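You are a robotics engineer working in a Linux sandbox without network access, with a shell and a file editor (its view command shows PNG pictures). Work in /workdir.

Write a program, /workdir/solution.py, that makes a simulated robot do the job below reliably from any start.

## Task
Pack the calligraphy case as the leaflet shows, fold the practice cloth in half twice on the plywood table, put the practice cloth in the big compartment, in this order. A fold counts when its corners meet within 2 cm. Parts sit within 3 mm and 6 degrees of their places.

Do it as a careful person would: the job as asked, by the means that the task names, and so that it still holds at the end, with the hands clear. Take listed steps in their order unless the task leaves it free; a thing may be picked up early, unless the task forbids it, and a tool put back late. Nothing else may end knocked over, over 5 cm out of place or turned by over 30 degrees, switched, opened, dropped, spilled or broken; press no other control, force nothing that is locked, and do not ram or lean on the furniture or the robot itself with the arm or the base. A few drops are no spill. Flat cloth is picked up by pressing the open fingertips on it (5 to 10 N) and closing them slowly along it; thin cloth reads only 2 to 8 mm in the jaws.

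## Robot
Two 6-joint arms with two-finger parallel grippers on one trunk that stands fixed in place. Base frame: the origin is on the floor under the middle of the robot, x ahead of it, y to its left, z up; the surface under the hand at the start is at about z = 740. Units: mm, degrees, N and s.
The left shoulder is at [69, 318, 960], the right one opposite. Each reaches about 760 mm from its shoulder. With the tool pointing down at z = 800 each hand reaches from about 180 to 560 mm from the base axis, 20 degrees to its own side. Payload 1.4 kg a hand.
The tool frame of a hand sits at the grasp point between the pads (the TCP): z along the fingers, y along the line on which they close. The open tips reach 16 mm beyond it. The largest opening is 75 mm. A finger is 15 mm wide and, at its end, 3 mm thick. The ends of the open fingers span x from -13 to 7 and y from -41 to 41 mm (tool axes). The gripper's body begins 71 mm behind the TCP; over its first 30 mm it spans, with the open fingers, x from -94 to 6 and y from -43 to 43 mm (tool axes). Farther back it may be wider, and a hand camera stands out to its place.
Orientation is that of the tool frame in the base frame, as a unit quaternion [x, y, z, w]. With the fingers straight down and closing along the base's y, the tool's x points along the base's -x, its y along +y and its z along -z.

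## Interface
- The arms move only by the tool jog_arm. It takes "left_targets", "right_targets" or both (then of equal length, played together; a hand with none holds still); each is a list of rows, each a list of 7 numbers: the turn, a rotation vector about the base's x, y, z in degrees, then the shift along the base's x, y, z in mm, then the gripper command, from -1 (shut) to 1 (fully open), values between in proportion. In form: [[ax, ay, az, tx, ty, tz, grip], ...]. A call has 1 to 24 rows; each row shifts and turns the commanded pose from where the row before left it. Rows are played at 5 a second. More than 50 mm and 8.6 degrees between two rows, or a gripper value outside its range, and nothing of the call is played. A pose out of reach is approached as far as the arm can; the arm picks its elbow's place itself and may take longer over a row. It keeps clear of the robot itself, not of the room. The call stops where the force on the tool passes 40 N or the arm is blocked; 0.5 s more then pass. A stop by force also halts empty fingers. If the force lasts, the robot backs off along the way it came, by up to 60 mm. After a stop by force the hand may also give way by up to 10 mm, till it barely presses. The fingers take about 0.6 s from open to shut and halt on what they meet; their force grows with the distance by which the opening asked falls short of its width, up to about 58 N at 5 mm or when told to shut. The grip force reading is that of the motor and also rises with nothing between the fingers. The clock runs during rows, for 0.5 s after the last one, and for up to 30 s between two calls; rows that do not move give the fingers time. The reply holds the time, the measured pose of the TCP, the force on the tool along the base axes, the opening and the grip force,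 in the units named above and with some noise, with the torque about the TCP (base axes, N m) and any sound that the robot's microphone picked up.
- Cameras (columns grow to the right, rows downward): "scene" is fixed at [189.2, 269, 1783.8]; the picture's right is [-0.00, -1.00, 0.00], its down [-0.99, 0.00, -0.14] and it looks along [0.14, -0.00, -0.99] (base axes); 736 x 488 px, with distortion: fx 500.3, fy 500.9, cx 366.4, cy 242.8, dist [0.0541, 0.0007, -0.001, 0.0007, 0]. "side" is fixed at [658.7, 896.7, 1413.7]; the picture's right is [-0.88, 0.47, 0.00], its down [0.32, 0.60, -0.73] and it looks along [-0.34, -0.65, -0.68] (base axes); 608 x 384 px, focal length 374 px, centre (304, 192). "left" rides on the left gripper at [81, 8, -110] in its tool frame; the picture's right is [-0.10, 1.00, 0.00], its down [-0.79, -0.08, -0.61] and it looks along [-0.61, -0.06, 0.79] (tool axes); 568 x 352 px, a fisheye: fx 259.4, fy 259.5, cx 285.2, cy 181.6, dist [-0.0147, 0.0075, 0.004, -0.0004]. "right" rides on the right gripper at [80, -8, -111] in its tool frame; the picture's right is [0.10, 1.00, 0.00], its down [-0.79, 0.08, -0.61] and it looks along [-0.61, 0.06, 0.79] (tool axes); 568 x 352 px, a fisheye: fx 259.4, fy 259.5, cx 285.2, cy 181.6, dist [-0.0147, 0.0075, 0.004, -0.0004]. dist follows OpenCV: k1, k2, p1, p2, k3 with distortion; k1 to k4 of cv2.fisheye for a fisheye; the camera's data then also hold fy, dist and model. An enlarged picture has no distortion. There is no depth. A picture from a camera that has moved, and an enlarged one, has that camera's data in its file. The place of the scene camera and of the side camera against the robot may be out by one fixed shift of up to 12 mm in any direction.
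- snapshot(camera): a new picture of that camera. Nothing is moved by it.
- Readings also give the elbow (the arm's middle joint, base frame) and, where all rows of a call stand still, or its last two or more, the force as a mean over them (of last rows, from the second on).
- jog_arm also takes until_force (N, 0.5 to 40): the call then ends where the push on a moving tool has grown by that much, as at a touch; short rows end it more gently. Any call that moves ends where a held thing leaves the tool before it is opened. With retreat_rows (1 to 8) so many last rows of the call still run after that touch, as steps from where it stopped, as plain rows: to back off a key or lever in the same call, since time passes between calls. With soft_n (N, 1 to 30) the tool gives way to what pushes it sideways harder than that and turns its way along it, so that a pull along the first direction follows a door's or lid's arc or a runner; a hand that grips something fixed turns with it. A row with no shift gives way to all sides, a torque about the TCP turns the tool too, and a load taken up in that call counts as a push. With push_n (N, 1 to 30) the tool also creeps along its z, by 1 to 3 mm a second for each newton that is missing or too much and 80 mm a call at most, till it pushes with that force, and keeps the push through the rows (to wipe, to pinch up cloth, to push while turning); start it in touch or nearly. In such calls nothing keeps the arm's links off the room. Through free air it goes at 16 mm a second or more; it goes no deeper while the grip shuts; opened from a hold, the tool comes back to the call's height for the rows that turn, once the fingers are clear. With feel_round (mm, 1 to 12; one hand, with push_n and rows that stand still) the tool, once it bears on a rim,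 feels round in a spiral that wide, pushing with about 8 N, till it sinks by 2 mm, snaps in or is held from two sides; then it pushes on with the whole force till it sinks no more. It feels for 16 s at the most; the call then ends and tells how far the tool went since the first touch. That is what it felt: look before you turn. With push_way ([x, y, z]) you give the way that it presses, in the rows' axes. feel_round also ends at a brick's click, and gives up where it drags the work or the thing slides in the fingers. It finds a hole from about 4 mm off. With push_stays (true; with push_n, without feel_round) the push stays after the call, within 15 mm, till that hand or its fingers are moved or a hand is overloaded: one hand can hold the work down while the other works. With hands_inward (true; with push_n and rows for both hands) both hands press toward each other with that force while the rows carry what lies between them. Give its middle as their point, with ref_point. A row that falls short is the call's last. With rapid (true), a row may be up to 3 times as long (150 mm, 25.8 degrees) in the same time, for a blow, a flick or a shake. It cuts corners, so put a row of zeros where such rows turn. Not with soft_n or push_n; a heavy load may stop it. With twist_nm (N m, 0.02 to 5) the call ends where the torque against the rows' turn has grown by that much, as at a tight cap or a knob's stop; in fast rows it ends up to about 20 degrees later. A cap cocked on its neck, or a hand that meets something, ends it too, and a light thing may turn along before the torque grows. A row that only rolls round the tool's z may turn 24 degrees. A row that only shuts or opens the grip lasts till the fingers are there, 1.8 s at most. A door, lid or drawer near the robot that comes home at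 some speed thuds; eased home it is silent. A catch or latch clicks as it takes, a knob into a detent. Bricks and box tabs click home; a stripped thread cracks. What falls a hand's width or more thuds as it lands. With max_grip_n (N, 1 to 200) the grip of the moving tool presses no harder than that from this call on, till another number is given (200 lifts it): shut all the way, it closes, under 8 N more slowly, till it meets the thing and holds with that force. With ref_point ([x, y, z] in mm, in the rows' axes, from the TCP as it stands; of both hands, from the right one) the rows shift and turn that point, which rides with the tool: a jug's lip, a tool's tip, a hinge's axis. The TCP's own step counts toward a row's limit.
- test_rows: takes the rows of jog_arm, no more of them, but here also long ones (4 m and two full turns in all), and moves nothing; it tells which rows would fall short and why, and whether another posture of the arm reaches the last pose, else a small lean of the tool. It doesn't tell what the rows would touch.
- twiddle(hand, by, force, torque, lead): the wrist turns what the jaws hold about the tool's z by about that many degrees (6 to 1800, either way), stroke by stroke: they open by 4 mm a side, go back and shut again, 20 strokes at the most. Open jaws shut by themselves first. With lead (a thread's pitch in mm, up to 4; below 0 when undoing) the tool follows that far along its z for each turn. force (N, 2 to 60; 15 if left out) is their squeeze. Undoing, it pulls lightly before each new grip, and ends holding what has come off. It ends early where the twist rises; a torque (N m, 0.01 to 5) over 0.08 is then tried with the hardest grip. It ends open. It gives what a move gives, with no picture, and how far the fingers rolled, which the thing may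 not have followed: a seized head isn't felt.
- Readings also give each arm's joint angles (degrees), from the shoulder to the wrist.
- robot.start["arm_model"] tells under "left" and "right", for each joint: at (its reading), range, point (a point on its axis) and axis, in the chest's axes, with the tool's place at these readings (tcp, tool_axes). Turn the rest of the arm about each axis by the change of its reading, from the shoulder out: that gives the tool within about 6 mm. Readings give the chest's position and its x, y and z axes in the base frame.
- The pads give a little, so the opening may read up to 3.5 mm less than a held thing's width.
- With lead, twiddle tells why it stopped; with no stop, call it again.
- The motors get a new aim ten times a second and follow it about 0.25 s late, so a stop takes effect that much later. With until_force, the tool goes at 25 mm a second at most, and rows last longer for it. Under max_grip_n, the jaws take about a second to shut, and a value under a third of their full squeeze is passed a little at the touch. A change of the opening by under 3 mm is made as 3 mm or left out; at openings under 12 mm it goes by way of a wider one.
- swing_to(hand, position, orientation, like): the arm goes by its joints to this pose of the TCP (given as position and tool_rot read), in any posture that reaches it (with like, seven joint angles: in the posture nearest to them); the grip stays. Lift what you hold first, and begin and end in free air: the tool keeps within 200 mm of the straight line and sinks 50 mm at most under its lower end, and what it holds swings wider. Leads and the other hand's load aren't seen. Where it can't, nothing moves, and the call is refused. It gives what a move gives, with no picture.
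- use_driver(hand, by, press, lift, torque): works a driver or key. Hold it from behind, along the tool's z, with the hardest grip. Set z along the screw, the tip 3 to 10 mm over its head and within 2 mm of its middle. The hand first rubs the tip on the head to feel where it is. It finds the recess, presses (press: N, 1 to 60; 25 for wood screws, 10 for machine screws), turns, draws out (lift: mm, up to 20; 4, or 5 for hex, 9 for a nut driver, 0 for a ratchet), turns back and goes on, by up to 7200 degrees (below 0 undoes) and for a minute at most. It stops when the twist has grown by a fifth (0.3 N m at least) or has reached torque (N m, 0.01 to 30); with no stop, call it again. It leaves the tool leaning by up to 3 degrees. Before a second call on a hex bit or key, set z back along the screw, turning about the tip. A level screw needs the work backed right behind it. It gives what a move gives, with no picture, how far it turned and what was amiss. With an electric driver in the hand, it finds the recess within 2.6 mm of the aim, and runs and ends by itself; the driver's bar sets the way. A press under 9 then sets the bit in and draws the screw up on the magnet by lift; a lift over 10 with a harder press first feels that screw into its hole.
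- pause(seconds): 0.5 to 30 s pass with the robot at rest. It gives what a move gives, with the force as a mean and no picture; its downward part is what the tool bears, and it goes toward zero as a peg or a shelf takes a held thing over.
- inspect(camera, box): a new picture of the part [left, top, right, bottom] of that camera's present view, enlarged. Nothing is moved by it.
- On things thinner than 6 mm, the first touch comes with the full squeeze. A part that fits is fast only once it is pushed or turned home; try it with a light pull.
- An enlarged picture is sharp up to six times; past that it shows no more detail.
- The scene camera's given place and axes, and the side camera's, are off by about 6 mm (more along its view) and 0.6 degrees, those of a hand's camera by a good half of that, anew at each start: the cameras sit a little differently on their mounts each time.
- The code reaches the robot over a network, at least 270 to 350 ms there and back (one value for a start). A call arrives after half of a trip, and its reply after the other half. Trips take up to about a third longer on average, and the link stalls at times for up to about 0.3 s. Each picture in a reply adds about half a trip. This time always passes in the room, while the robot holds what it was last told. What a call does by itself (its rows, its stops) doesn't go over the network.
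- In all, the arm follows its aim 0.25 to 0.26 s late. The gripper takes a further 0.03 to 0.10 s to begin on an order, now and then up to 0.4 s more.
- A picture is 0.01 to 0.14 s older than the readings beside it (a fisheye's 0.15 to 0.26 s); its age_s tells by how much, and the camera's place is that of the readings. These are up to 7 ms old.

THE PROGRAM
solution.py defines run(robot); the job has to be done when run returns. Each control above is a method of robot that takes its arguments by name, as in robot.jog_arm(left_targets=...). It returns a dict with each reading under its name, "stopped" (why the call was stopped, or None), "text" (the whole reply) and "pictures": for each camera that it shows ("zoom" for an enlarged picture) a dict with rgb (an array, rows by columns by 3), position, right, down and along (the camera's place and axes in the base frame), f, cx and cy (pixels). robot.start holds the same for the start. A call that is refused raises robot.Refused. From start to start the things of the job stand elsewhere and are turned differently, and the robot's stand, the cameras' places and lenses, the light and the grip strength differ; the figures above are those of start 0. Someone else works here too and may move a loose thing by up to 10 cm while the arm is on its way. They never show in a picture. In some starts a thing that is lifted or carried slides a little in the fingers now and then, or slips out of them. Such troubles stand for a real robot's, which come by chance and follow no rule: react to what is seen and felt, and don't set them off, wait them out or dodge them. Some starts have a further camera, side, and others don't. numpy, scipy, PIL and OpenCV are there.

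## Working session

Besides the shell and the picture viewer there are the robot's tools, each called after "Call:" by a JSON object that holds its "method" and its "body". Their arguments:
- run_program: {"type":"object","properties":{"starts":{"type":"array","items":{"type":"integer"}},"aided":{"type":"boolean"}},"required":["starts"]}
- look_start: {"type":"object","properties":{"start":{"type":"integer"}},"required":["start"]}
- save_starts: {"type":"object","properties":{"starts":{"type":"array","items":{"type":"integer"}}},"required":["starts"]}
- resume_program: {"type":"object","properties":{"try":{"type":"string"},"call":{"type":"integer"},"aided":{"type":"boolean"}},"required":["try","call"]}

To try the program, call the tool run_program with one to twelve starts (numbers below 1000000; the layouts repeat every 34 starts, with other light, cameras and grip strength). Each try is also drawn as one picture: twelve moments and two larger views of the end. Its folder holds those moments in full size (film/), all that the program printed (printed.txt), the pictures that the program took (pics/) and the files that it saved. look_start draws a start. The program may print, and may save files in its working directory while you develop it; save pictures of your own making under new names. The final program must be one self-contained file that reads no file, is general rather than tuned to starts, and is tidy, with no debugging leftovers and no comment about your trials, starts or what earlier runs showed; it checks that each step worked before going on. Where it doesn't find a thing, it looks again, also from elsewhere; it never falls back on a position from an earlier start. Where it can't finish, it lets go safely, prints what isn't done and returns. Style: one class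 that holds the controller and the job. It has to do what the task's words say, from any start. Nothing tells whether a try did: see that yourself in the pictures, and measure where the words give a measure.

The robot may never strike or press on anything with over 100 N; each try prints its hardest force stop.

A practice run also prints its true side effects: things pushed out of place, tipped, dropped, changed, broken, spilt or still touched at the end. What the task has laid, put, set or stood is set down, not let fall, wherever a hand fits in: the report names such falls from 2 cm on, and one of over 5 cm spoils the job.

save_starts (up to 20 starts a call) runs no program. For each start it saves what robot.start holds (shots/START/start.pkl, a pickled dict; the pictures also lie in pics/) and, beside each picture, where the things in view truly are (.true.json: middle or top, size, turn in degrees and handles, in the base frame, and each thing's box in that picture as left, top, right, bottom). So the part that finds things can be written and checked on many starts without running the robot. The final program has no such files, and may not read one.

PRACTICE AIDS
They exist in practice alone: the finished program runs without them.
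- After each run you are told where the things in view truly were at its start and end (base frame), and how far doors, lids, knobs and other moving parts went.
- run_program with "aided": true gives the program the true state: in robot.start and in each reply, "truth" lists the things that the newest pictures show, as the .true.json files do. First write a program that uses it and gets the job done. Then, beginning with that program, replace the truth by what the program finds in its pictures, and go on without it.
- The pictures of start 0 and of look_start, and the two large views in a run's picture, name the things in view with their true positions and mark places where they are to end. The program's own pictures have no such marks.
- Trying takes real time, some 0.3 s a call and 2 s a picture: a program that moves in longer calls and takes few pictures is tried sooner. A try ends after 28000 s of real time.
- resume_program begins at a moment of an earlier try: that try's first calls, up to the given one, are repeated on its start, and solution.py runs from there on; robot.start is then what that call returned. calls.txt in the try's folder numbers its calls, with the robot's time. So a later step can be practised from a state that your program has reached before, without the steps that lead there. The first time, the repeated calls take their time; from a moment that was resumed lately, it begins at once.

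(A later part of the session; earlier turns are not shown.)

```bash
cd /workdir && cat src/70_cloth.py
```

```text
    # ------------------------------------------------------------------------- planning the cloth

    def keep_out(self):
        return np.maximum(self.obstacles(), widened(height_field([self.trunk]), 12))

    def postures(self, hand, tips, spin, field, earlier, gap):
        """The best tool poses that have the fingertips at a frame, with their costs and angles.

        Where the hand takes hold, open by gap, it has no earlier angles and does not roll. Later it
        keeps near its first tilt, so as not to twist the cloth.
        """
        tilt, roll = grid(np.arange(-45, 46, 5), np.arange(-60, 61, 5) if earlier else [0])
        T = tips @ turn(Y, roll) @ fingertips(spin, tilt)
        margin = np.minimum(self.reach_margin(hand, T), self.reach_margin(hand, lift(12) @ T))
        cost = (tilt / (20 if earlier else 10)) ** 2 + (roll / 12) ** 2 + np.maximum(0, 9 - margin)
        if earlier:
            cost += ((tilt - earlier[0][0]) / 9) ** 2 + norm((np.c_[tilt, roll] - earlier[-1]) / 20) ** 2
        best = np.flatnonzero(margin > 2.5)
        best = best[cost[best].argsort()[:80]]
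        points, keep_off = hand_points(0, 26 if earlier else gap + 8)
        room = (headroom(field, apply(T[best], points)) - keep_off)[:, points[:, 2] < -12].min(1, initial=99)
        cost, best = (cost[best] + np.maximum(0, 6 - room))[room > 0], best[room > 0]
        return Record(poses=T[best], costs=cost, angles=np.c_[tilt, roll][best])

    def solo(self, hand, frames, field, spins=(90, -90), angles=()):
        """The cheapest way for a hand to hold a crease through its frames; without angles, to scoop it first."""
        best = Record(cost=np.inf)
        for spin in spins:
            plan = Record(cost=0, frames=frames, path=[], angles=list(angles))
            for frame in frames:
                options = self.postures(hand, frame, spin, field, plan.angles, 12)
                plan.cost += options.costs.min(initial=np.inf)
                if plan.cost >= best.cost:
                    break
                plan.angles.append(options.angles[options.costs.argmin()])
                plan.path.append(options.poses[options.costs.argmin()])
            best = min(best, plan, key=lambda plan: plan.cost)
        return best

    def duet(self, frames, field):
        """The cheapest way for both hands to pinch a crease and hold it through its frames."""
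        best = Record(cost=np.inf)
        for spins in ((90, 90), (90, -90)):
            plan = Record(cost=0, frames=frames, paths={hand: [] for hand in SIDE}, angles={hand: [] for hand in SIDE})
            for frame in frames:
                left, right = both = [self.postures(hand, frame @ shift((0, SIDE[hand] * SPAN / 2, 0)), spin, field,
                                                    plan.angles[hand], PINCH_GAP) for hand, spin in zip(SIDE, spins)]
                room = clearance(left.poses, right.poses)
                costs = np.where(room > 8, left.costs[:, None] + right.costs + np.maximum(0, 35 - room) / 2, np.inf)
                plan.cost += costs.min(initial=np.inf)
                if plan.cost >= best.cost:
                    break
                for hand, options, k in zip(SIDE, both, np.unravel_index(costs.argmin(), costs.shape)):
                    plan.angles[hand].append(options.angles[k])
                    plan.paths[hand].append(options.poses[k])
            best = min(best, plan, key=lambda plan: plan.cost)
        return best

    def lies_free(self, spine, field):
        """Whether the once folded cloth would lie on bare table with its spine there."""
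        points = apply(spine, np.c_[(*grid(np.linspace(-10, 185, 16), np.linspace(-150, 150, 20)), np.full(320, 3.0))])
        table = np.float32(self.table)
        return (headroom(field, points).min() > 0
                and all(cv2.pointPolygonTest(table, tuple(point[:2]), False) > 0 for point in points))

    def plan_folds(self):
        """Choose the place for the folds, and the hands' ways through both of them."""
        hold, field, case, options = middle_line(self.cloth), self.keep_out(), self.case.pose, []
        for x, y in zip(*grid(np.arange(250, 440, 20), (345, 365, 385))):
            spine = shift((x, case[Y, 3] + y, TABLE + 1))
            if self.lies_free(spine @ shift((-15, 0, 0)), field):
                frames = np.array([*hoisting(hold, laying(spine)[0]), *laying(spine)])
                flip = self.solo('left', turning_over(spine), field, [90], [(0, 0)])
                hems = apply(laying(spine)[0], [(0, -140, 0), (0, 140, 0)]) + (35, 0, -165)
                cost = (2 * flip.cost + ((x + 70 - case[X, 3]) / 40) ** 2 + (385 - y) / 20
                        + np.maximum(0, -headroom(field, hems)).max() / 4)
                options.append(Record(cost=cost + self.duet(frames[[0, -8, -1]], field).cost,
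                                      spine=spine, frames=frames))
        for option in sorted(options, key=lambda option: option.cost):
            plan = self.duet(option.frames, field)
            if np.isfinite(plan.cost + option.cost):
                plan.flip = self.solo('left', turning_over(option.spine), field, [90], plan.angles['left']).path
                return plan
        raise RuntimeError('the arms cannot both reach the cloth')

    # --------------------------------------------------------------------------- handling the cloth

    def find_cloth(self, stowed=False):
        """Measure the cloth from above, with the arms out of the way; failing that, from the left hand."""
        blanked = [self.leaflet, *self.bodies(self.case if stowed else None)]
        for hand in SIDE:
            self.park(hand, 50)
        points = cloth_outline(self.scene_view(), self.table, blanked)
        if points is not None:
            close = cloth_outline(self.scene_view(origin(cloth_shape(points).frame), 700), self.table, blanked)
            points = points if close is None else close
        for y in (95, 360) if stowed else (360, 200):
            if points is None:
                self.travel('left', self.gaze('left', apply(self.case.pose, (-60, y, 0)), 230, tilt=-5), 75)
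                points = cloth_outline(self.look('left'), self.table, blanked)
        if points is None:
            raise RuntimeError('the cloth was not found')
        self.cloth = cloth_shape(points)

    def apart(self, poses, height):
        """The hands' poses that much higher, and as much farther from each other."""
        away = unit((origin(poses['left'] - poses['right'])) * (1, 1, 0))
        return {hand: self.raised(hand, shift(SIDE[hand] * height / 2 * away) @ T, height)
                for hand, T in poses.items()}

    def rise(self, height, pace=6):
        self.move({hand: lift(height) @ self.tool(hand) for hand in SIDE}, pace)

    def pressing(self, hand, count):
        """Commands, one a row, that bring a hand at rest to press down with its fingertips."""
        arm = self.arms[hand]
        lever, lead = levers(hand, arm.q, 16 * UP), backward(hand, arm.command) - arm.q
        wanted = (np.where(lever > 0, *LEADS) * np.minimum(np.abs(lever) / 60, 1)
                  - np.degrees(PRESS * lever / 1000 / STIFFNESS))
        rows = np.arange(count)
        leads = lead + np.outer(np.minimum((rows + 1) / 3, 1), wanted - lead)
        return lift(0.3 * (rows % 2)) @ forward(hand, arm.q + leads)

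    def rub(self, gap):
        """Bring the fingers of both hands slowly to a gap while their tips press down."""
        gaps = {hand: arm.gap for hand, arm in self.arms.items()}
        done = np.r_[0, 0, 0, np.linspace(0, 1, 2 + int(max(abs(now - gap) for now in gaps.values()) / 6))]
        self.send({hand: self.pressing(hand, len(done)) for hand in SIDE},
                  {hand: np.clip((now + (gap - now) * done) / 37.5 - 1, -1, 1) for hand, now in gaps.items()})

    def set_gaps(self, gap, rows):
        """Open or shut both hands over so many rows, with the arms at rest."""
        for _ in range(3):
            if self.send({hand: np.repeat(arm.command[None], rows + 1, 0) for hand, arm in self.arms.items()},
                         {hand: np.interp(np.arange(rows + 1), (-1, rows - 1), (arm.grip, gap / 37.5 - 1))
                          for hand, arm in self.arms.items()}):
                return

    def print_under(self, hand, crease, lines, gathers=(0,)):
        """How the cloth's middle lies to a hand's fingertips, with the step that would lead there."""
        view, tool = self.hand_view(hand), self.tool(hand)
        tip = apply(tool, 16 * UP) - 5.6 * abs(tool[2, 0]) * UP
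        frame = shift(tip - origin(crease)) @ crease @ turn(Z, 90 + 90 * SIDE[hand])
        found = print_offset(view, frame, lines, gathers)
        edge = edge_distance(view, frame)
        found.miss = np.array([found.offset, 0 if edge is None else MARGIN - edge])
        found.step = shift(frame[:3, :2] @ found.miss)
        return found

    def straddle(self, crease, poses):
        """Press both hands' open fingertips down about the cloth's middle line, and give their poses."""
        for attempt in range(4):
            self.move({hand: [lift(14) @ T, lift(8) @ T] for hand, T in poses.items()}, 6)
            self.move(poses, 4)
            self.send({hand: self.pressing(hand, 4) for hand in SIDE})
            found = {hand: self.print_under(hand, crease, (0, 79)) for hand in SIDE}
            better = {hand: found[hand].step @ T for hand, T in poses.items()}
            if (max(np.abs(middle.miss).max() for middle in found.values()) <= 2.5 or attempt == 3
                    or any(self.reach_margin(hand, lift([0, 25]) @ T).min() < -1 for hand, T in better.items())):
                return poses
            self.rise(10)
            poses = better

    def hover(self, poses, gap):
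        """Bring open hands to their poses over the cloth. False if that has been moved meanwhile."""
        there = True
        for hand, T in poses.items():
            self.travel(hand, T, gap)
            there &= still_there(self.look(hand), self.cloth)
        return there

    def descend(self, poses):
        self.move({hand: [self.raised(hand, T, 40), lift(20) @ T] for hand, T in poses.items()}, 10, learn=True)

    def holding(self, *hands):
        """Whether there is cloth between the shut fingers of these hands."""
        return all(self.arms[hand].gap > 1 for hand in hands)

    def pinch(self, crease, poses, most):
        """Pinch up a pleat along the cloth's middle with both hands, and lift it a little.

        False, with the hands off it, if the pleat is uneven or gathers more than the most. The
        fingers stop pressing before they shut, or it would snap through and draw in cloth.
        """
        self.descend(poses)
        poses = self.straddle(crease, poses)
        self.rub(21)
        self.rise(1.5, 4)
        self.set_gaps(0, 1)
        pleats = [self.print_under(hand, crease, (79, 158), np.arange(10, 50)) for hand in SIDE]
        if all(abs(pleat.offset) < 5 and 18 < pleat.gather <= most for pleat in pleats):
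            self.move({hand: [lift(2) @ self.tool(hand), lift(25) @ poses[hand]] for hand in SIDE}, 8)
            if self.holding(*SIDE):
                return True
            self.move({hand: lift(3) @ poses[hand] for hand in SIDE}, 8)
        self.set_gaps(PINCH_GAP, 3)
        self.rise(30, 10)
        return False

    def smooth(self):
        """Press both hands on one half of the cloth and draw it away from the middle till all is flat."""
        field, crease = self.keep_out(), middle_line(self.cloth)
        beyond = apply(crease, [(225, y, 2) for y in (-130, 0, 130)])
        outward = headroom(field, beyond).min() > 0 and crease[X, 3] < self.case.pose[X, 3]
        for side in (1, -1) if outward else (-1, 1):
            plan = self.duet(crease @ shift(np.outer((55, 85, 115), (side, 0, 0))), field)
            if np.isfinite(plan.cost):
                poses = {hand: path[0] for hand, path in plan.paths.items()}
                self.hover(self.apart(poses, 80), PINCH_GAP)
                self.descend(poses)
                self.move(poses, 4, press=5)
                self.move({hand: path[1:] for hand, path in plan.paths.items()}, 10, press=5)
                self.rise(30, 10)
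                return

    def let_go(self, hand):
        """Open the fingers and draw them back from the cloth."""
        self.move({hand: lift(5) @ self.tool(hand)}, 6)
        self.set_gap(hand, 20, 3)
        back = lift(6) @ self.tool(hand) @ lift(-28)
        self.move({hand: [back, self.raised(hand, back, 70)]}, 12)

    def take_up(self):
        """Get the open cloth by its middle with both hands, and give the plan for its folds."""
        for attempt in range(8):
            self.find_cloth()
            if attempt and self.cloth.size[X] < CLOTH[X] - 5:
                self.smooth()
                self.find_cloth()
            plan = self.plan_folds()
            poses = {hand: path[0] for hand, path in plan.paths.items()}
            if self.hover(self.apart(poses, 80), PINCH_GAP) or attempt > 1:
                if self.pinch(plan.frames[0], poses, 24 if attempt < 5 else 30):
                    return plan
        raise RuntimeError('the cloth could not be pinched up evenly')

    def fold(self):
        """Hang the cloth from its middle and drag it down flat; then turn its left half over."""
        plan = self.take_up()
        self.move({hand: path[2:-7] for hand, path in plan.paths.items()}, 18)
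        self.note(self.robot.pause(seconds=1.5))
        self.move({hand: path[-7:] for hand, path in plan.paths.items()}, 8)
        if not self.holding(*SIDE):
            raise RuntimeError('the cloth slipped from the fingers')
        self.let_go('right')
        self.park('right', 30)
        self.move({'left': plan.flip[:-2]}, 12)
        self.move({'left': plan.flip[-2:]}, 5)
        self.let_go('left')
        self.find_cloth()
        self.check_quarter('on the table')

    def check_quarter(self, where):
        if (np.sort(self.cloth.size)[::-1] > CLOTH / 2 + 22).any():
            print(f'The corners of the cloth do not meet {where}.')

    def turn_round(self, angle, goal):
        """Press the left fingertips on the folded cloth, turn it by an angle and slide it to a place.

        False, with the cloth untouched, if that has been moved.
        """
        steps, middle = np.linspace(0, 1, 13), origin(self.cloth.frame)
        places = shift(middle + np.outer(np.minimum(2 * steps, 1), goal - middle) + 3 * UP)
        paths = [places @ turn(Z, spin + angle * steps) @ fingertips(0, 0)
                 for spin in (-90, -75, -105, -120, -60, -135)]
        path = max(paths, key=lambda path: min(self.reach_margin('left', path).min(), 8))
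        if not self.hover({'left': self.raised('left', path[0], 60)}, 75):
            return False
        self.move({'left': lift([25, 8]) @ path[0]}, 10)
        self.move({'left': path[0]}, 3, press=5)
        self.move({'left': path[1:]}, 24, press=5)
        self.move({'left': lift([10, 50]) @ self.tool('left')}, 10)
        return True

    def present(self):
        """Turn the folded cloth's thick crease toward the case."""
        goal = np.array([self.cloth.frame[X, 3], self.case.pose[Y, 3] + 395, TABLE + 1])
        half_turn = 180
        for _ in range(4):
            if self.turn_round(half_turn - skew(self.cloth), goal):
                half_turn = 0
            self.find_cloth()
            if not half_turn and abs(skew(self.cloth)) < 15 and norm(origin(self.cloth.frame) - goal) < 35:
                return
        raise RuntimeError('the folded cloth could not be turned toward the case')

    def scoop(self, plan):
        """Take a crease by its faces, one finger under it and one over it. False if that fails.

        The hand goes on while it shuts, so that the upper finger comes straight down and does not
        drag the top layer along.
        """
        way, gaps = unit(plan.frames[0][:3, X] * (1, 1, 0)), np.linspace(SCOOP_GAP, 0, 10)
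        slant = abs(plan.path[0][:3, Y] @ way)
        T, *shutting = (skimming(shift(-gap / 2 * slant * way) @ plan.path[0], gap, 2 - gap / 14) for gap in gaps)
        over, high, low, near, close = (shift(up * UP - back * way) @ T
                                        for back, up in ((40, 0), (36, 25), (30, 12), (26, 5), (17, 1)))
        if not self.hover({'right': self.raised('right', over, 70)}, SCOOP_GAP):
            return False
        self.move({'right': [high, low, near]}, 10, learn=True)
        self.move({'right': [close, T]}, 5)
        self.move({'right': shutting}, grips={'right': gaps / 37.5 - 1})
        self.set_gap('right', 0)
        if self.holding('right'):
            self.move({'right': [lift(2) @ self.tool('right'), plan.path[1]]}, 8)
            if self.holding('right'):
                return True
            self.move({'right': lift(2) @ T}, 8)
        self.set_gap('right', SCOOP_GAP, 3)
        self.move({'right': [near, self.raised('right', near, 70)]}, 10)
        return False

    def stow(self):
        """Draw the folded cloth into the big compartment by its thick crease."""
        self.present()
        for _ in range(5):
            crease = crease_between(*near_side(self.cloth, self.cloth.frame @ turn(Z, 90), (-40, 40)))
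            plan = self.solo('right', towing(crease, self.case.pose), self.keep_out())
            if not np.isfinite(plan.cost):
                raise RuntimeError('the right hand cannot reach the folded cloth')
            if self.scoop(plan):
                break
            self.find_cloth()
        else:
            raise RuntimeError('the folded cloth could not be taken')
        self.move({'right': plan.path[2:]}, 8)
        self.let_go('right')
        self.find_cloth(stowed=True)
        if (np.abs(apply(inverse(self.case.pose), self.cloth.points) - COMPARTMENT)[:, :2] > (126, 94)).any():
            raise RuntimeError('the cloth lies over the wall of the compartment')
        self.check_quarter('in the compartment')
```

```bash
cd /workdir && cat dev/lab33.py && cat dev/lab31.py && cat dev/ed.py
```

```text
from lab32 import *
import lab32
_hp=M.hand_points
def slim(gap,opening=0.0):
    p,k=_hp(gap,opening); p=p.copy(); m=p[:,2]==-64; p[m,1]*=47/62; p[m,2]=-71
    return p,np.interp(-p[:, 2], (-16, 60), (0.3, 4))
def scooping(crease): return crease @ shift((V.depth, V.along, 6)) @ turn(Y, -V.roll)
def towing(crease, case):
    end, hold = case @ shift((-V.along, 22+V.depth, 5)) @ turn(Z, 90), scooping(crease)
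    far, aside, _ = origin(inverse(end) @ hold)
    out = np.r_[far - 18, np.linspace(far - 48, 96, 4), 52, 22, 7, 0]
    up = np.r_[48, np.full(4, V.top), V.top-8, 36, 18, 9]
    left = np.clip((out - 96) / (far - 114), 0, 1)
    way = (end @ shift(np.c_[out, aside * left, up]) @ turn(Z, heading((inverse(end) @ crease)[:3, X]) * left)
           @ turn(Y, -np.interp(out, (7, 22, far-48, far), (32, 46, 46, V.roll))))
    return np.array([hold, shift(-6 * crease[:3, X]) @ lift(22) @ hold, *way])
M.towing=towing
class L33(L31):
    tries=0
    def pinch(s,*a):
        s.tries+=1
        if s.tries>3: raise RuntimeError('pinch')
        return super().pinch(*a)
    def stow(s): M.hand_points=slim; super().stow()
    def scoop(self, plan):
        log('## ang',c_(np.array(plan.angles)[[0,1,3,6,-1]].T))
        way, gaps = unit(plan.frames[0][:3, X] * (1, 1, 0)), np.linspace(V.gap, 0, 10)
        slant = abs(plan.path[0][:3, Y] @ way)*V.follow
        T, *shutting = (skimming(shift(-gap / 2 * slant * way) @ plan.path[0], gap, np.interp(gap,(0,14,V.gap),(5,1,0))) for gap in gaps)
        over, high, low, near, close = (shift(up * UP - back * way) @ T
                                        for back, up in ((24, 0), (20, 25), (16, 12), (12, 5), (6, 1)))
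        if not self.hover({'right': self.raised('right', over, 70)}, V.gap): return False
        self.move({'right': [high, low, near]}, 10, learn=True)
        self.move({'right': [close, T]}, 5)
        self.move({'right': shutting}, grips={'right': gaps / 37.5 - 1})
        self.set_gap('right', 0)
        if self.holding('right'):
            self.move({'right': [lift(2) @ self.tool('right'), plan.path[1]]}, 8)
            if self.holding('right'):
                log('## sc',self.arms['right'].gap,self.d(-1)); self.shot('lift',cam='right'); return True
            self.move({'right': lift(2) @ T}, 8)
        self.set_gap('right', V.gap, 3)
        self.move({'right': [near, self.raised('right', near, 70)]}, 10)
        log('## missed'); V.depth+=4
        return False
R1=dict(roll=60,gap=40,depth=22); R2=dict(roll=60,gap=40,depth=16); R3=dict(roll=46,gap=44,depth=13); R4=dict(roll=53,gap=42,depth=17)
TABLE_={17:R1,51:R2,85:R3,43:R4,77:R1,105:R2,37:R3,41:R4,42:R1,81:R2,130:R3,61:R4}
def run(robot):
    v=TABLE_[start_number()]; V.__dict__.update(v); V.aside=0; M.MARGIN=19.; M.SPAN=274-2*19
    log('## V',list(v.values())); guard(robot,work,L33)
from cl import *
after(M,'edge_distance',lambda r,*a:STATE.meas.append(f'e{r}'))
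_st=M.still_there
def st(view,cloth):
    r=_st(view,cloth); o=''.join('.' if _st(view,Record(frame=shift(d)@cloth.frame,points=cloth.points+d)) else 'M' for d in np.array([(35,0,0),(-35,0,0),(0,35,0),(0,-35,0)]))
    log('S' if r else '## MOVED',o); return r
M.still_there=st
class Cloth:
    """mixin: traces the cloth work"""
    def truec(s):
        t=[x for x in (STATE.truth or []) if x['name']=='practice cloth']; return np.array(t[0]['own_corners']) if t else None
    def d(s,sign=1):
        C=s.truec(); return '' if C is None else c_(sign*(C[[0,2,1]]-C[3])[:,:2])+f's{norm(C[:,None]-C).max():.0f}'
    def keep(s,tag,view=None): cv2.imwrite(f'x{s.shots:02d}_{tag}.png',(view or STATE.scene).picture['rgb'][:,:,::-1]); s.shots+=1
    def scene_view(s,*a):
        v=super().scene_view(*a); STATE.scene=v; return v
    def pinch(s,*a):
        ok=super().pinch(*a); m=[x.split('(')[0] for x in said().split()]
        log('## P',len(m)//4-1,*m[-4::2],ok); return ok
    def smooth(s): super().smooth(); log('## smooth')
    def find_cloth(s,*a,**k):
        super().find_cloth(*a,**k); s.keep('cloth'); log('## C',c_(s.cloth.size),c_(origin(s.cloth.frame)[:2]),'%.0f'%skew(s.cloth),s.d(-1 if getattr(s,'turned',0) else 1) if s.cloth.size.max()<230 else '')
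    def turn_round(s,*a): r=super().turn_round(*a); s.turned=1; return r
    def scoop(s,plan): r=super().scoop(plan); log('## sc',r,s.arms['right'].gap,s.d(-1)); return r
    def let_go(s,hand):
        super().let_go(hand); C=s.truec()
        if hand=='right' and not getattr(s,'turned',0) and C is not None: log('## f1',c_(C[0,:2]-C[3,:2]),c_(C[1,:2]-C[2,:2]))
class L31(Cloth,CL):
    def move(s,paths,pace=30.0,grips=None,**k):
        shut=grips and np.size(grips.get('right',0))==10
        if shut: s.shot('open',cam='right'); log('## o',s.d(-1))
        r=super().move(paths,pace,grips,**k)
        if shut: s.shot('shut',cam='right')
        return r
def work(j): j.setup(); j.fold(); checkpoint(j,'stow'); j.stow()
def run(robot): guard(robot,work,L31)
def sub(f,a,b):
    f='/workdir/src/'+f; s=open(f).read(); assert s.count(a)==1,(f,a,s.count(a)); open(f,'w').write(s.replace(a,b))
def between(f,a,b,new):
    """replace from the start of a up to the start of b"""
    f='/workdir/src/'+f; s=open(f).read(); assert s.count(a)==1,(f,a,s.count(a)); i=s.index(a); j=s.index(b,i+1) if b else len(s); open(f,'w').write(s[:i]+new+s[j:])
```

```bash
cd /workdir && cat dev/lab32.py && cat dev/cl.py && cat dev/sol_full.py && cat dev/build.py && cat dev/t133.py && cat dev/t132.py && cat dev/t128.py
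```

```text
from lab31 import *
V=Record(depth=20,gap=30,follow=1,along=0,margin=21,aside=4,roll=46,top=68)
def scooping(crease): return crease @ shift((V.depth, V.along, 4)) @ turn(Y, -V.roll)
def towing(crease, case):
    end, hold = case @ shift((-V.along, 22+V.depth, 5)) @ turn(Z, 90), scooping(crease)
    far, aside, _ = origin(inverse(end) @ hold)
    out = np.r_[far - 18, np.linspace(far - 48, 96, 4), 52, 22, 7, 0]
    up = np.r_[48, np.full(4, V.top), V.top-8, 36, 18, 9]
    left = np.clip((out - 96) / (far - 114), 0, 1)
    way = (end @ shift(np.c_[out, aside * left, up]) @ turn(Z, heading((inverse(end) @ crease)[:3, X]) * left)
           @ turn(Y, -np.interp(out, (7, 22), (32, V.roll))))
    return np.array([hold, shift(-6 * crease[:3, X]) @ lift(22) @ hold, *way])
def turning_over(spine):
    angle = np.r_[np.arange(10, 180, 20), 180, 180]
    aside = np.outer((angle / 180) ** 2, (V.aside, -5, 3)) + 9 * UP
    aside[-1] = (V.aside-14, 3, 9)
    radius = M.SPAN / 2 - 16 * np.sin(np.radians(angle))
    return spine @ shift(aside) @ turn(Y, -ROLL) @ turn(Z, -angle) @ shift(np.outer(radius, (0, 1, 0)))
M.towing=towing; M.turning_over=turning_over
class L32(L31):
    def scoop(self, plan):
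        way, gaps = unit(plan.frames[0][:3, X] * (1, 1, 0)), np.linspace(V.gap, 0, 10)
        slant = abs(plan.path[0][:3, Y] @ way)*V.follow
        T, *shutting = (skimming(shift(-gap / 2 * slant * way) @ plan.path[0], gap, 2 - gap / 14 * 36/V.gap) for gap in gaps)
        over, high, low, near, close = (shift(up * UP - back * way) @ T
                                        for back, up in ((34, 0), (30, 25), (24, 12), (20, 5), (12, 1)))
        if not self.hover({'right': self.raised('right', over, 70)}, V.gap): return False
        self.move({'right': [high, low, near]}, 10, learn=True)
        self.move({'right': [close, T]}, 5)
        self.move({'right': shutting}, grips={'right': gaps / 37.5 - 1})
        self.set_gap('right', 0)
        if self.holding('right'):
            self.move({'right': [lift(2) @ self.tool('right'), plan.path[1]]}, 8)
            if self.holding('right'):
                log('## sc',self.arms['right'].gap,self.d(-1)); self.shot('lift',cam='right'); return True
            self.move({'right': lift(2) @ T}, 8)
        self.set_gap('right', V.gap, 3)
        self.move({'right': [near, self.raised('right', near, 70)]}, 10)
        log('## missed')
        return False
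A=dict(depth=20,gap=30,follow=1); B=dict(depth=18,gap=32,follow=0.6); C=dict(depth=22,gap=30,follow=0.8,along=25)
TABLE_={17:(A,14,4),51:(B,14,0),31:(C,14,4),43:(A,21,0),77:(B,21,0),105:(C,21,0),41:(A,29,4),42:(B,29,0),85:(C,29,4),81:(A,14,0),130:(B,29,4),65:(C,21,4)}
def run(robot):
    v,m,a=TABLE_[start_number()]; V.__dict__.update(v); V.aside=a; M.MARGIN=float(m); M.SPAN=274-2*m
    log('## V',list(v.values()),m,a); guard(robot,work,L32)
"""cloth lab harness"""
from trace_ import *
import re
def start_number(): return int(re.search(r'start(\d+)',os.getcwd()).group(1))
def c_(a): return str(np.round(a).astype(int).tolist()).replace(' ','')
def angles(plan,k):
    out=[]
    for h in SIDE:
        G=plan.frames[k]@plan.grips[h][k]; R=turn(Z,-heading(plan.frames[k][:3,0]))@G; z=R[:3,2]
        out+=[np.degrees(np.arcsin(-z[1]*SIDE[h])),np.degrees(np.arctan2(z[0],-z[2]))]
    return c_(out)
def about(plan): E=plan.frames[-1]; return f'c{plan.cost:.0f} end{c_(origin(E)[:2])}/{heading(E[:3,0]):.0f} sp{c_([-np.sign(plan.grips[h][0][1,0]) for h in SIDE])} {angles(plan,0)}{angles(plan,-5)}{angles(plan,-1)}'
class CL(Job):
    shots=0; tag='f1'; E=np.eye(4)
    def setup(s):
        for hand in SIDE: s.swing(hand, forward(hand, PARKED * [SIDE[hand], 1, 1, 1, 1, 1]))
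        s.find_furniture(); T=s.robot.start['truth']; c=s.true('calligraphy case',T)
        s.tw=s.case.pose@inverse(shift([*c['centre'][:2],740])) if c else s.case.pose@inverse(shift([*(np.array(s.true('big compartment')['top'][:2])-(0,95)),740]))
        for h in ('right','left'): s.calibrate(h); s.park(h,20)
        from world import world
        for p,q in zip(s.parts,world(T,s.tw).parts): p.pose=q.pose
    def true(s,name,t=None):
        x=[x for x in (t or STATE.truth) if x['name']==name]; return x[0] if x else None
    def corners(s):
        s.robot.snapshot(camera='scene'); return apply(s.tw,s.true('practice cloth')['own_corners'])
    def diff(s,C=None):
        C=s.corners() if C is None else C
        Q=apply(inverse(shift(origin(s.E))@turn(Z,heading(s.E[:3,0]))),C)[:,:2]
        return c_([Q[0]-Q[3],Q[1]-Q[2]]) if s.tag=='f1' else c_(Q[[0,2,1]]-Q[3])+f' spread {norm(C[:,None]-C).max():.0f}'
    def shot(s,tag,centre=None,width=480,cam='scene'):
        p=s.scene_view(centre,width).picture if cam=='scene' else s.robot.snapshot(camera=cam)['pictures'][cam]
        cv2.imwrite(f'x{s.shots:02d}_{tag}.png',p['rgb'][:,:,::-1]); s.shots+=1
    def shots2(s,tag):
        for h in SIDE: s.shot(s.tag+tag+'_'+h,cam=h)
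    def hand_view(s,hand):
        v=Job.hand_view(s,hand); STATE.view=v; return v
    def gaps(s): return [s.arms[h].gap for h in SIDE]
def keepview(tag):
    j=STATE.job; cv2.imwrite(f'x{j.shots:02d}_{j.tag}{tag}.png',STATE.view.picture['rgb'][:,:,::-1]); j.shots+=1
def po(r,view,frame,lines,*a): STATE.meas.append(f'x{r.offset:.1f}'+(f'g{r.gather:.0f}' if a else '')+f'({r.score:.2f})'); keepview('row' if a else 'aim')
after(M,'print_offset',po); STATE.meas=[]

def said():
    m=' '.join(STATE.meas); STATE.meas=[]; return m
def guard(robot,work,cls=CL):
    j=cls(Recorder(robot)); STATE.job=j
    try: work(j)
    except Exception as e: log(traceback.format_exc()); print('FAILED',repr(e)[:100])
import sys; sys.path.insert(0,'/workdir/dev')
from full_ import *
import glob
open('/workdir/dev/main.py','w').write(''.join(open(f).read() for f in sorted(glob.glob('/workdir/src/[0-9]*.py'))))
import sys; sys.path.insert(0,'/workdir/dev')
from cl import *
import glob
def views(d):
    """the last two scene views of a run, rebuilt"""
    j=Job(Replay(d)); restore(j,glob.glob(d+'/ck_*_stow.pkl')[0]); L=[(n,kw,r) for n,kw,r in calls(d) if n in('snapshot','inspect') and kw['camera']=='scene']
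    lens=j.robot.start['pictures']['scene']; out=[]
    for n,kw,r in L[-2:]:
        if n=='snapshot': out.append(make_view(r['pictures']['scene'],j.overhead,white=j.whites['scene']))
        else: p=r['pictures']['zoom']; out.append(make_view(p,j.overhead,inverse(camera_pose(lens))@camera_pose(p),j.whites['scene']))
    C=[x for x in L[-1][2]['truth'] if x['name']=='practice cloth'][0]
    return j,out,C
if __name__=='__main__':
  ims=[]
  for d in sys.argv[1:]:
    j,vs,C=views('runs/'+d); v=vs[-1]; c=origin(j.case.pose); low=c[:2]+(-150,-20)
    rgb=plan_view(v,low,low+(300,230),TABLE+4,1.0); t=cv2.GaussianBlur(tints(rgb)-v.white,(3,3),0)
    wall=np.nanmedian(tints(sample(v.picture['rgb'],project(v,apply(j.case.pose,[(x,185.5,26) for x in range(-100,100,5)]))))-v.white,0)
    print(d,'cloth',np.median(t[120:180,90:140].reshape(-1,3),0).round(2),'wall',wall.round(2))
    P=cloth_outline(v,j.table,[j.leaflet,*j.bodies(j.case)]); im=np.ascontiguousarray(np.uint8(np.nan_to_num(rgb)))
    im=cv2.resize(im,None,fx=1.5,fy=1.5); cv2.polylines(im,[np.int32((P-low)[:,::-1]*1.5)],True,(0,255,0),1); ims.append(im[:,:,::-1]); print(cloth_shape(P).size.round())
  cv2.imwrite('view/a.png',np.hstack(ims))
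import sys; sys.path.insert(0,'/workdir/dev')
from rig import *
import glob,re
f=lambda v:str(np.round(v).astype(int).tolist()).replace(' ','')
rows=[]
for run in sys.argv[1:]:
  for d in sorted(glob.glob(f'runs/{run}_start*'),key=lambda d:int(d.split('start')[1])):
    g=glob.glob(d+'/ck_*_stow.pkl')
    if not g: continue
    n0=int(re.search(r'ck_(\d+)_stow',g[0]).group(1)); n=-1; L=[]
    for name,kw,r in calls(d):
        if isinstance(r,str): continue
        n+=1
        t=[x for x in (r.get('truth') or []) if x['name']=='practice cloth']
        if n<n0 and t and 'left_targets' in kw: L.append((kw['left_targets'][-1][6],r,np.array(t[0]['own_corners']),'right_targets' in kw))
    k=max(i for i,l in enumerate(L) if l[0]<-0.95); a=k
    while L[a-1][0]<-0.95: a-=1
    b=max(i for i,l in enumerate(L) if l[3])
    T=[Job.read_pose(L[i][1],'left') for i in (a,b,k-1)]
    tl=[np.degrees(np.arcsin(t[1,2])) for t in T]; ro=[np.degrees(np.arctan2(t[0,2],-t[2,2])) for t in T]
    C1,C2=L[b][2],L[k+2][2]
    print(d[5:].replace('start',''),'tilt',f(tl),'roll',f(ro),'f1',f((C1[0]-C1[3])[:2]),'end',f((C2[0]-C2[3])[:2]),f((C2[2]-C2[3])[:2]))
    rows.append([*tl,*ro,*(C1[0]-C1[3])[:2],*(C2[0]-C2[3])[:2]])
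R=np.array(rows); R=R[R[:,9]>-15]
A=np.c_[np.ones(len(R)),R[:,:3],R[:,4:6]]
for c in (6,8,9):
    w=np.linalg.lstsq(A,R[:,c],rcond=None)[0]; print(c,w.round(2),(A@w-R[:,c]).std().round(1),R[:,c].std().round(1))
import sys; sys.path.insert(0,'/workdir/dev')
from rig import *
import glob,re
f=lambda v:str(np.round(v).astype(int).tolist()).replace(' ','')
def st(C): return np.r_[C[0,:2]-C[3,:2],C[2,:2]-C[3,:2],C[1,:2]-C[2,:2]]
for run in sys.argv[1:]:
  for d in sorted(glob.glob(f'runs/{run}_start*'),key=lambda d:int(d.split('start')[1])):
    g=glob.glob(d+'/ck_*_stow.pkl')
    if not g: continue
    n0=int(re.search(r'ck_(\d+)_stow',g[0]).group(1)); n=-1; seq=[]
    for name,kw,r in calls(d):
        if isinstance(r,str): continue
        n+=1
        t=[x for x in (r.get('truth') or []) if x['name']=='practice cloth']
        if n>=n0 and t and 'right_targets' in kw: seq.append((kw['right_targets'][-1][6],r['right_finger_gap'],np.array(t[0]['own_corners'])))
    k=[i for i,s in enumerate(seq) if s[0]<-0.95]
    if not k: print(d[5:],'no grip'); continue
    a,b,c=st(seq[k[0]-1][2]),st(seq[k[0]][2]),st(seq[-1][2]); sp=lambda C:norm(C[:,None]-C).max()
    print(d[5:].replace('start',''),'pre',f(-a),'%.0f'%sp(seq[k[0]-1][2]),'g%.0f>%.0f'%(seq[k[0]][1],seq[k[-1]][1]),'shut',f(a-b),'tow',f(b-c),'s%.0f'%sp(seq[-1][2]))
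```

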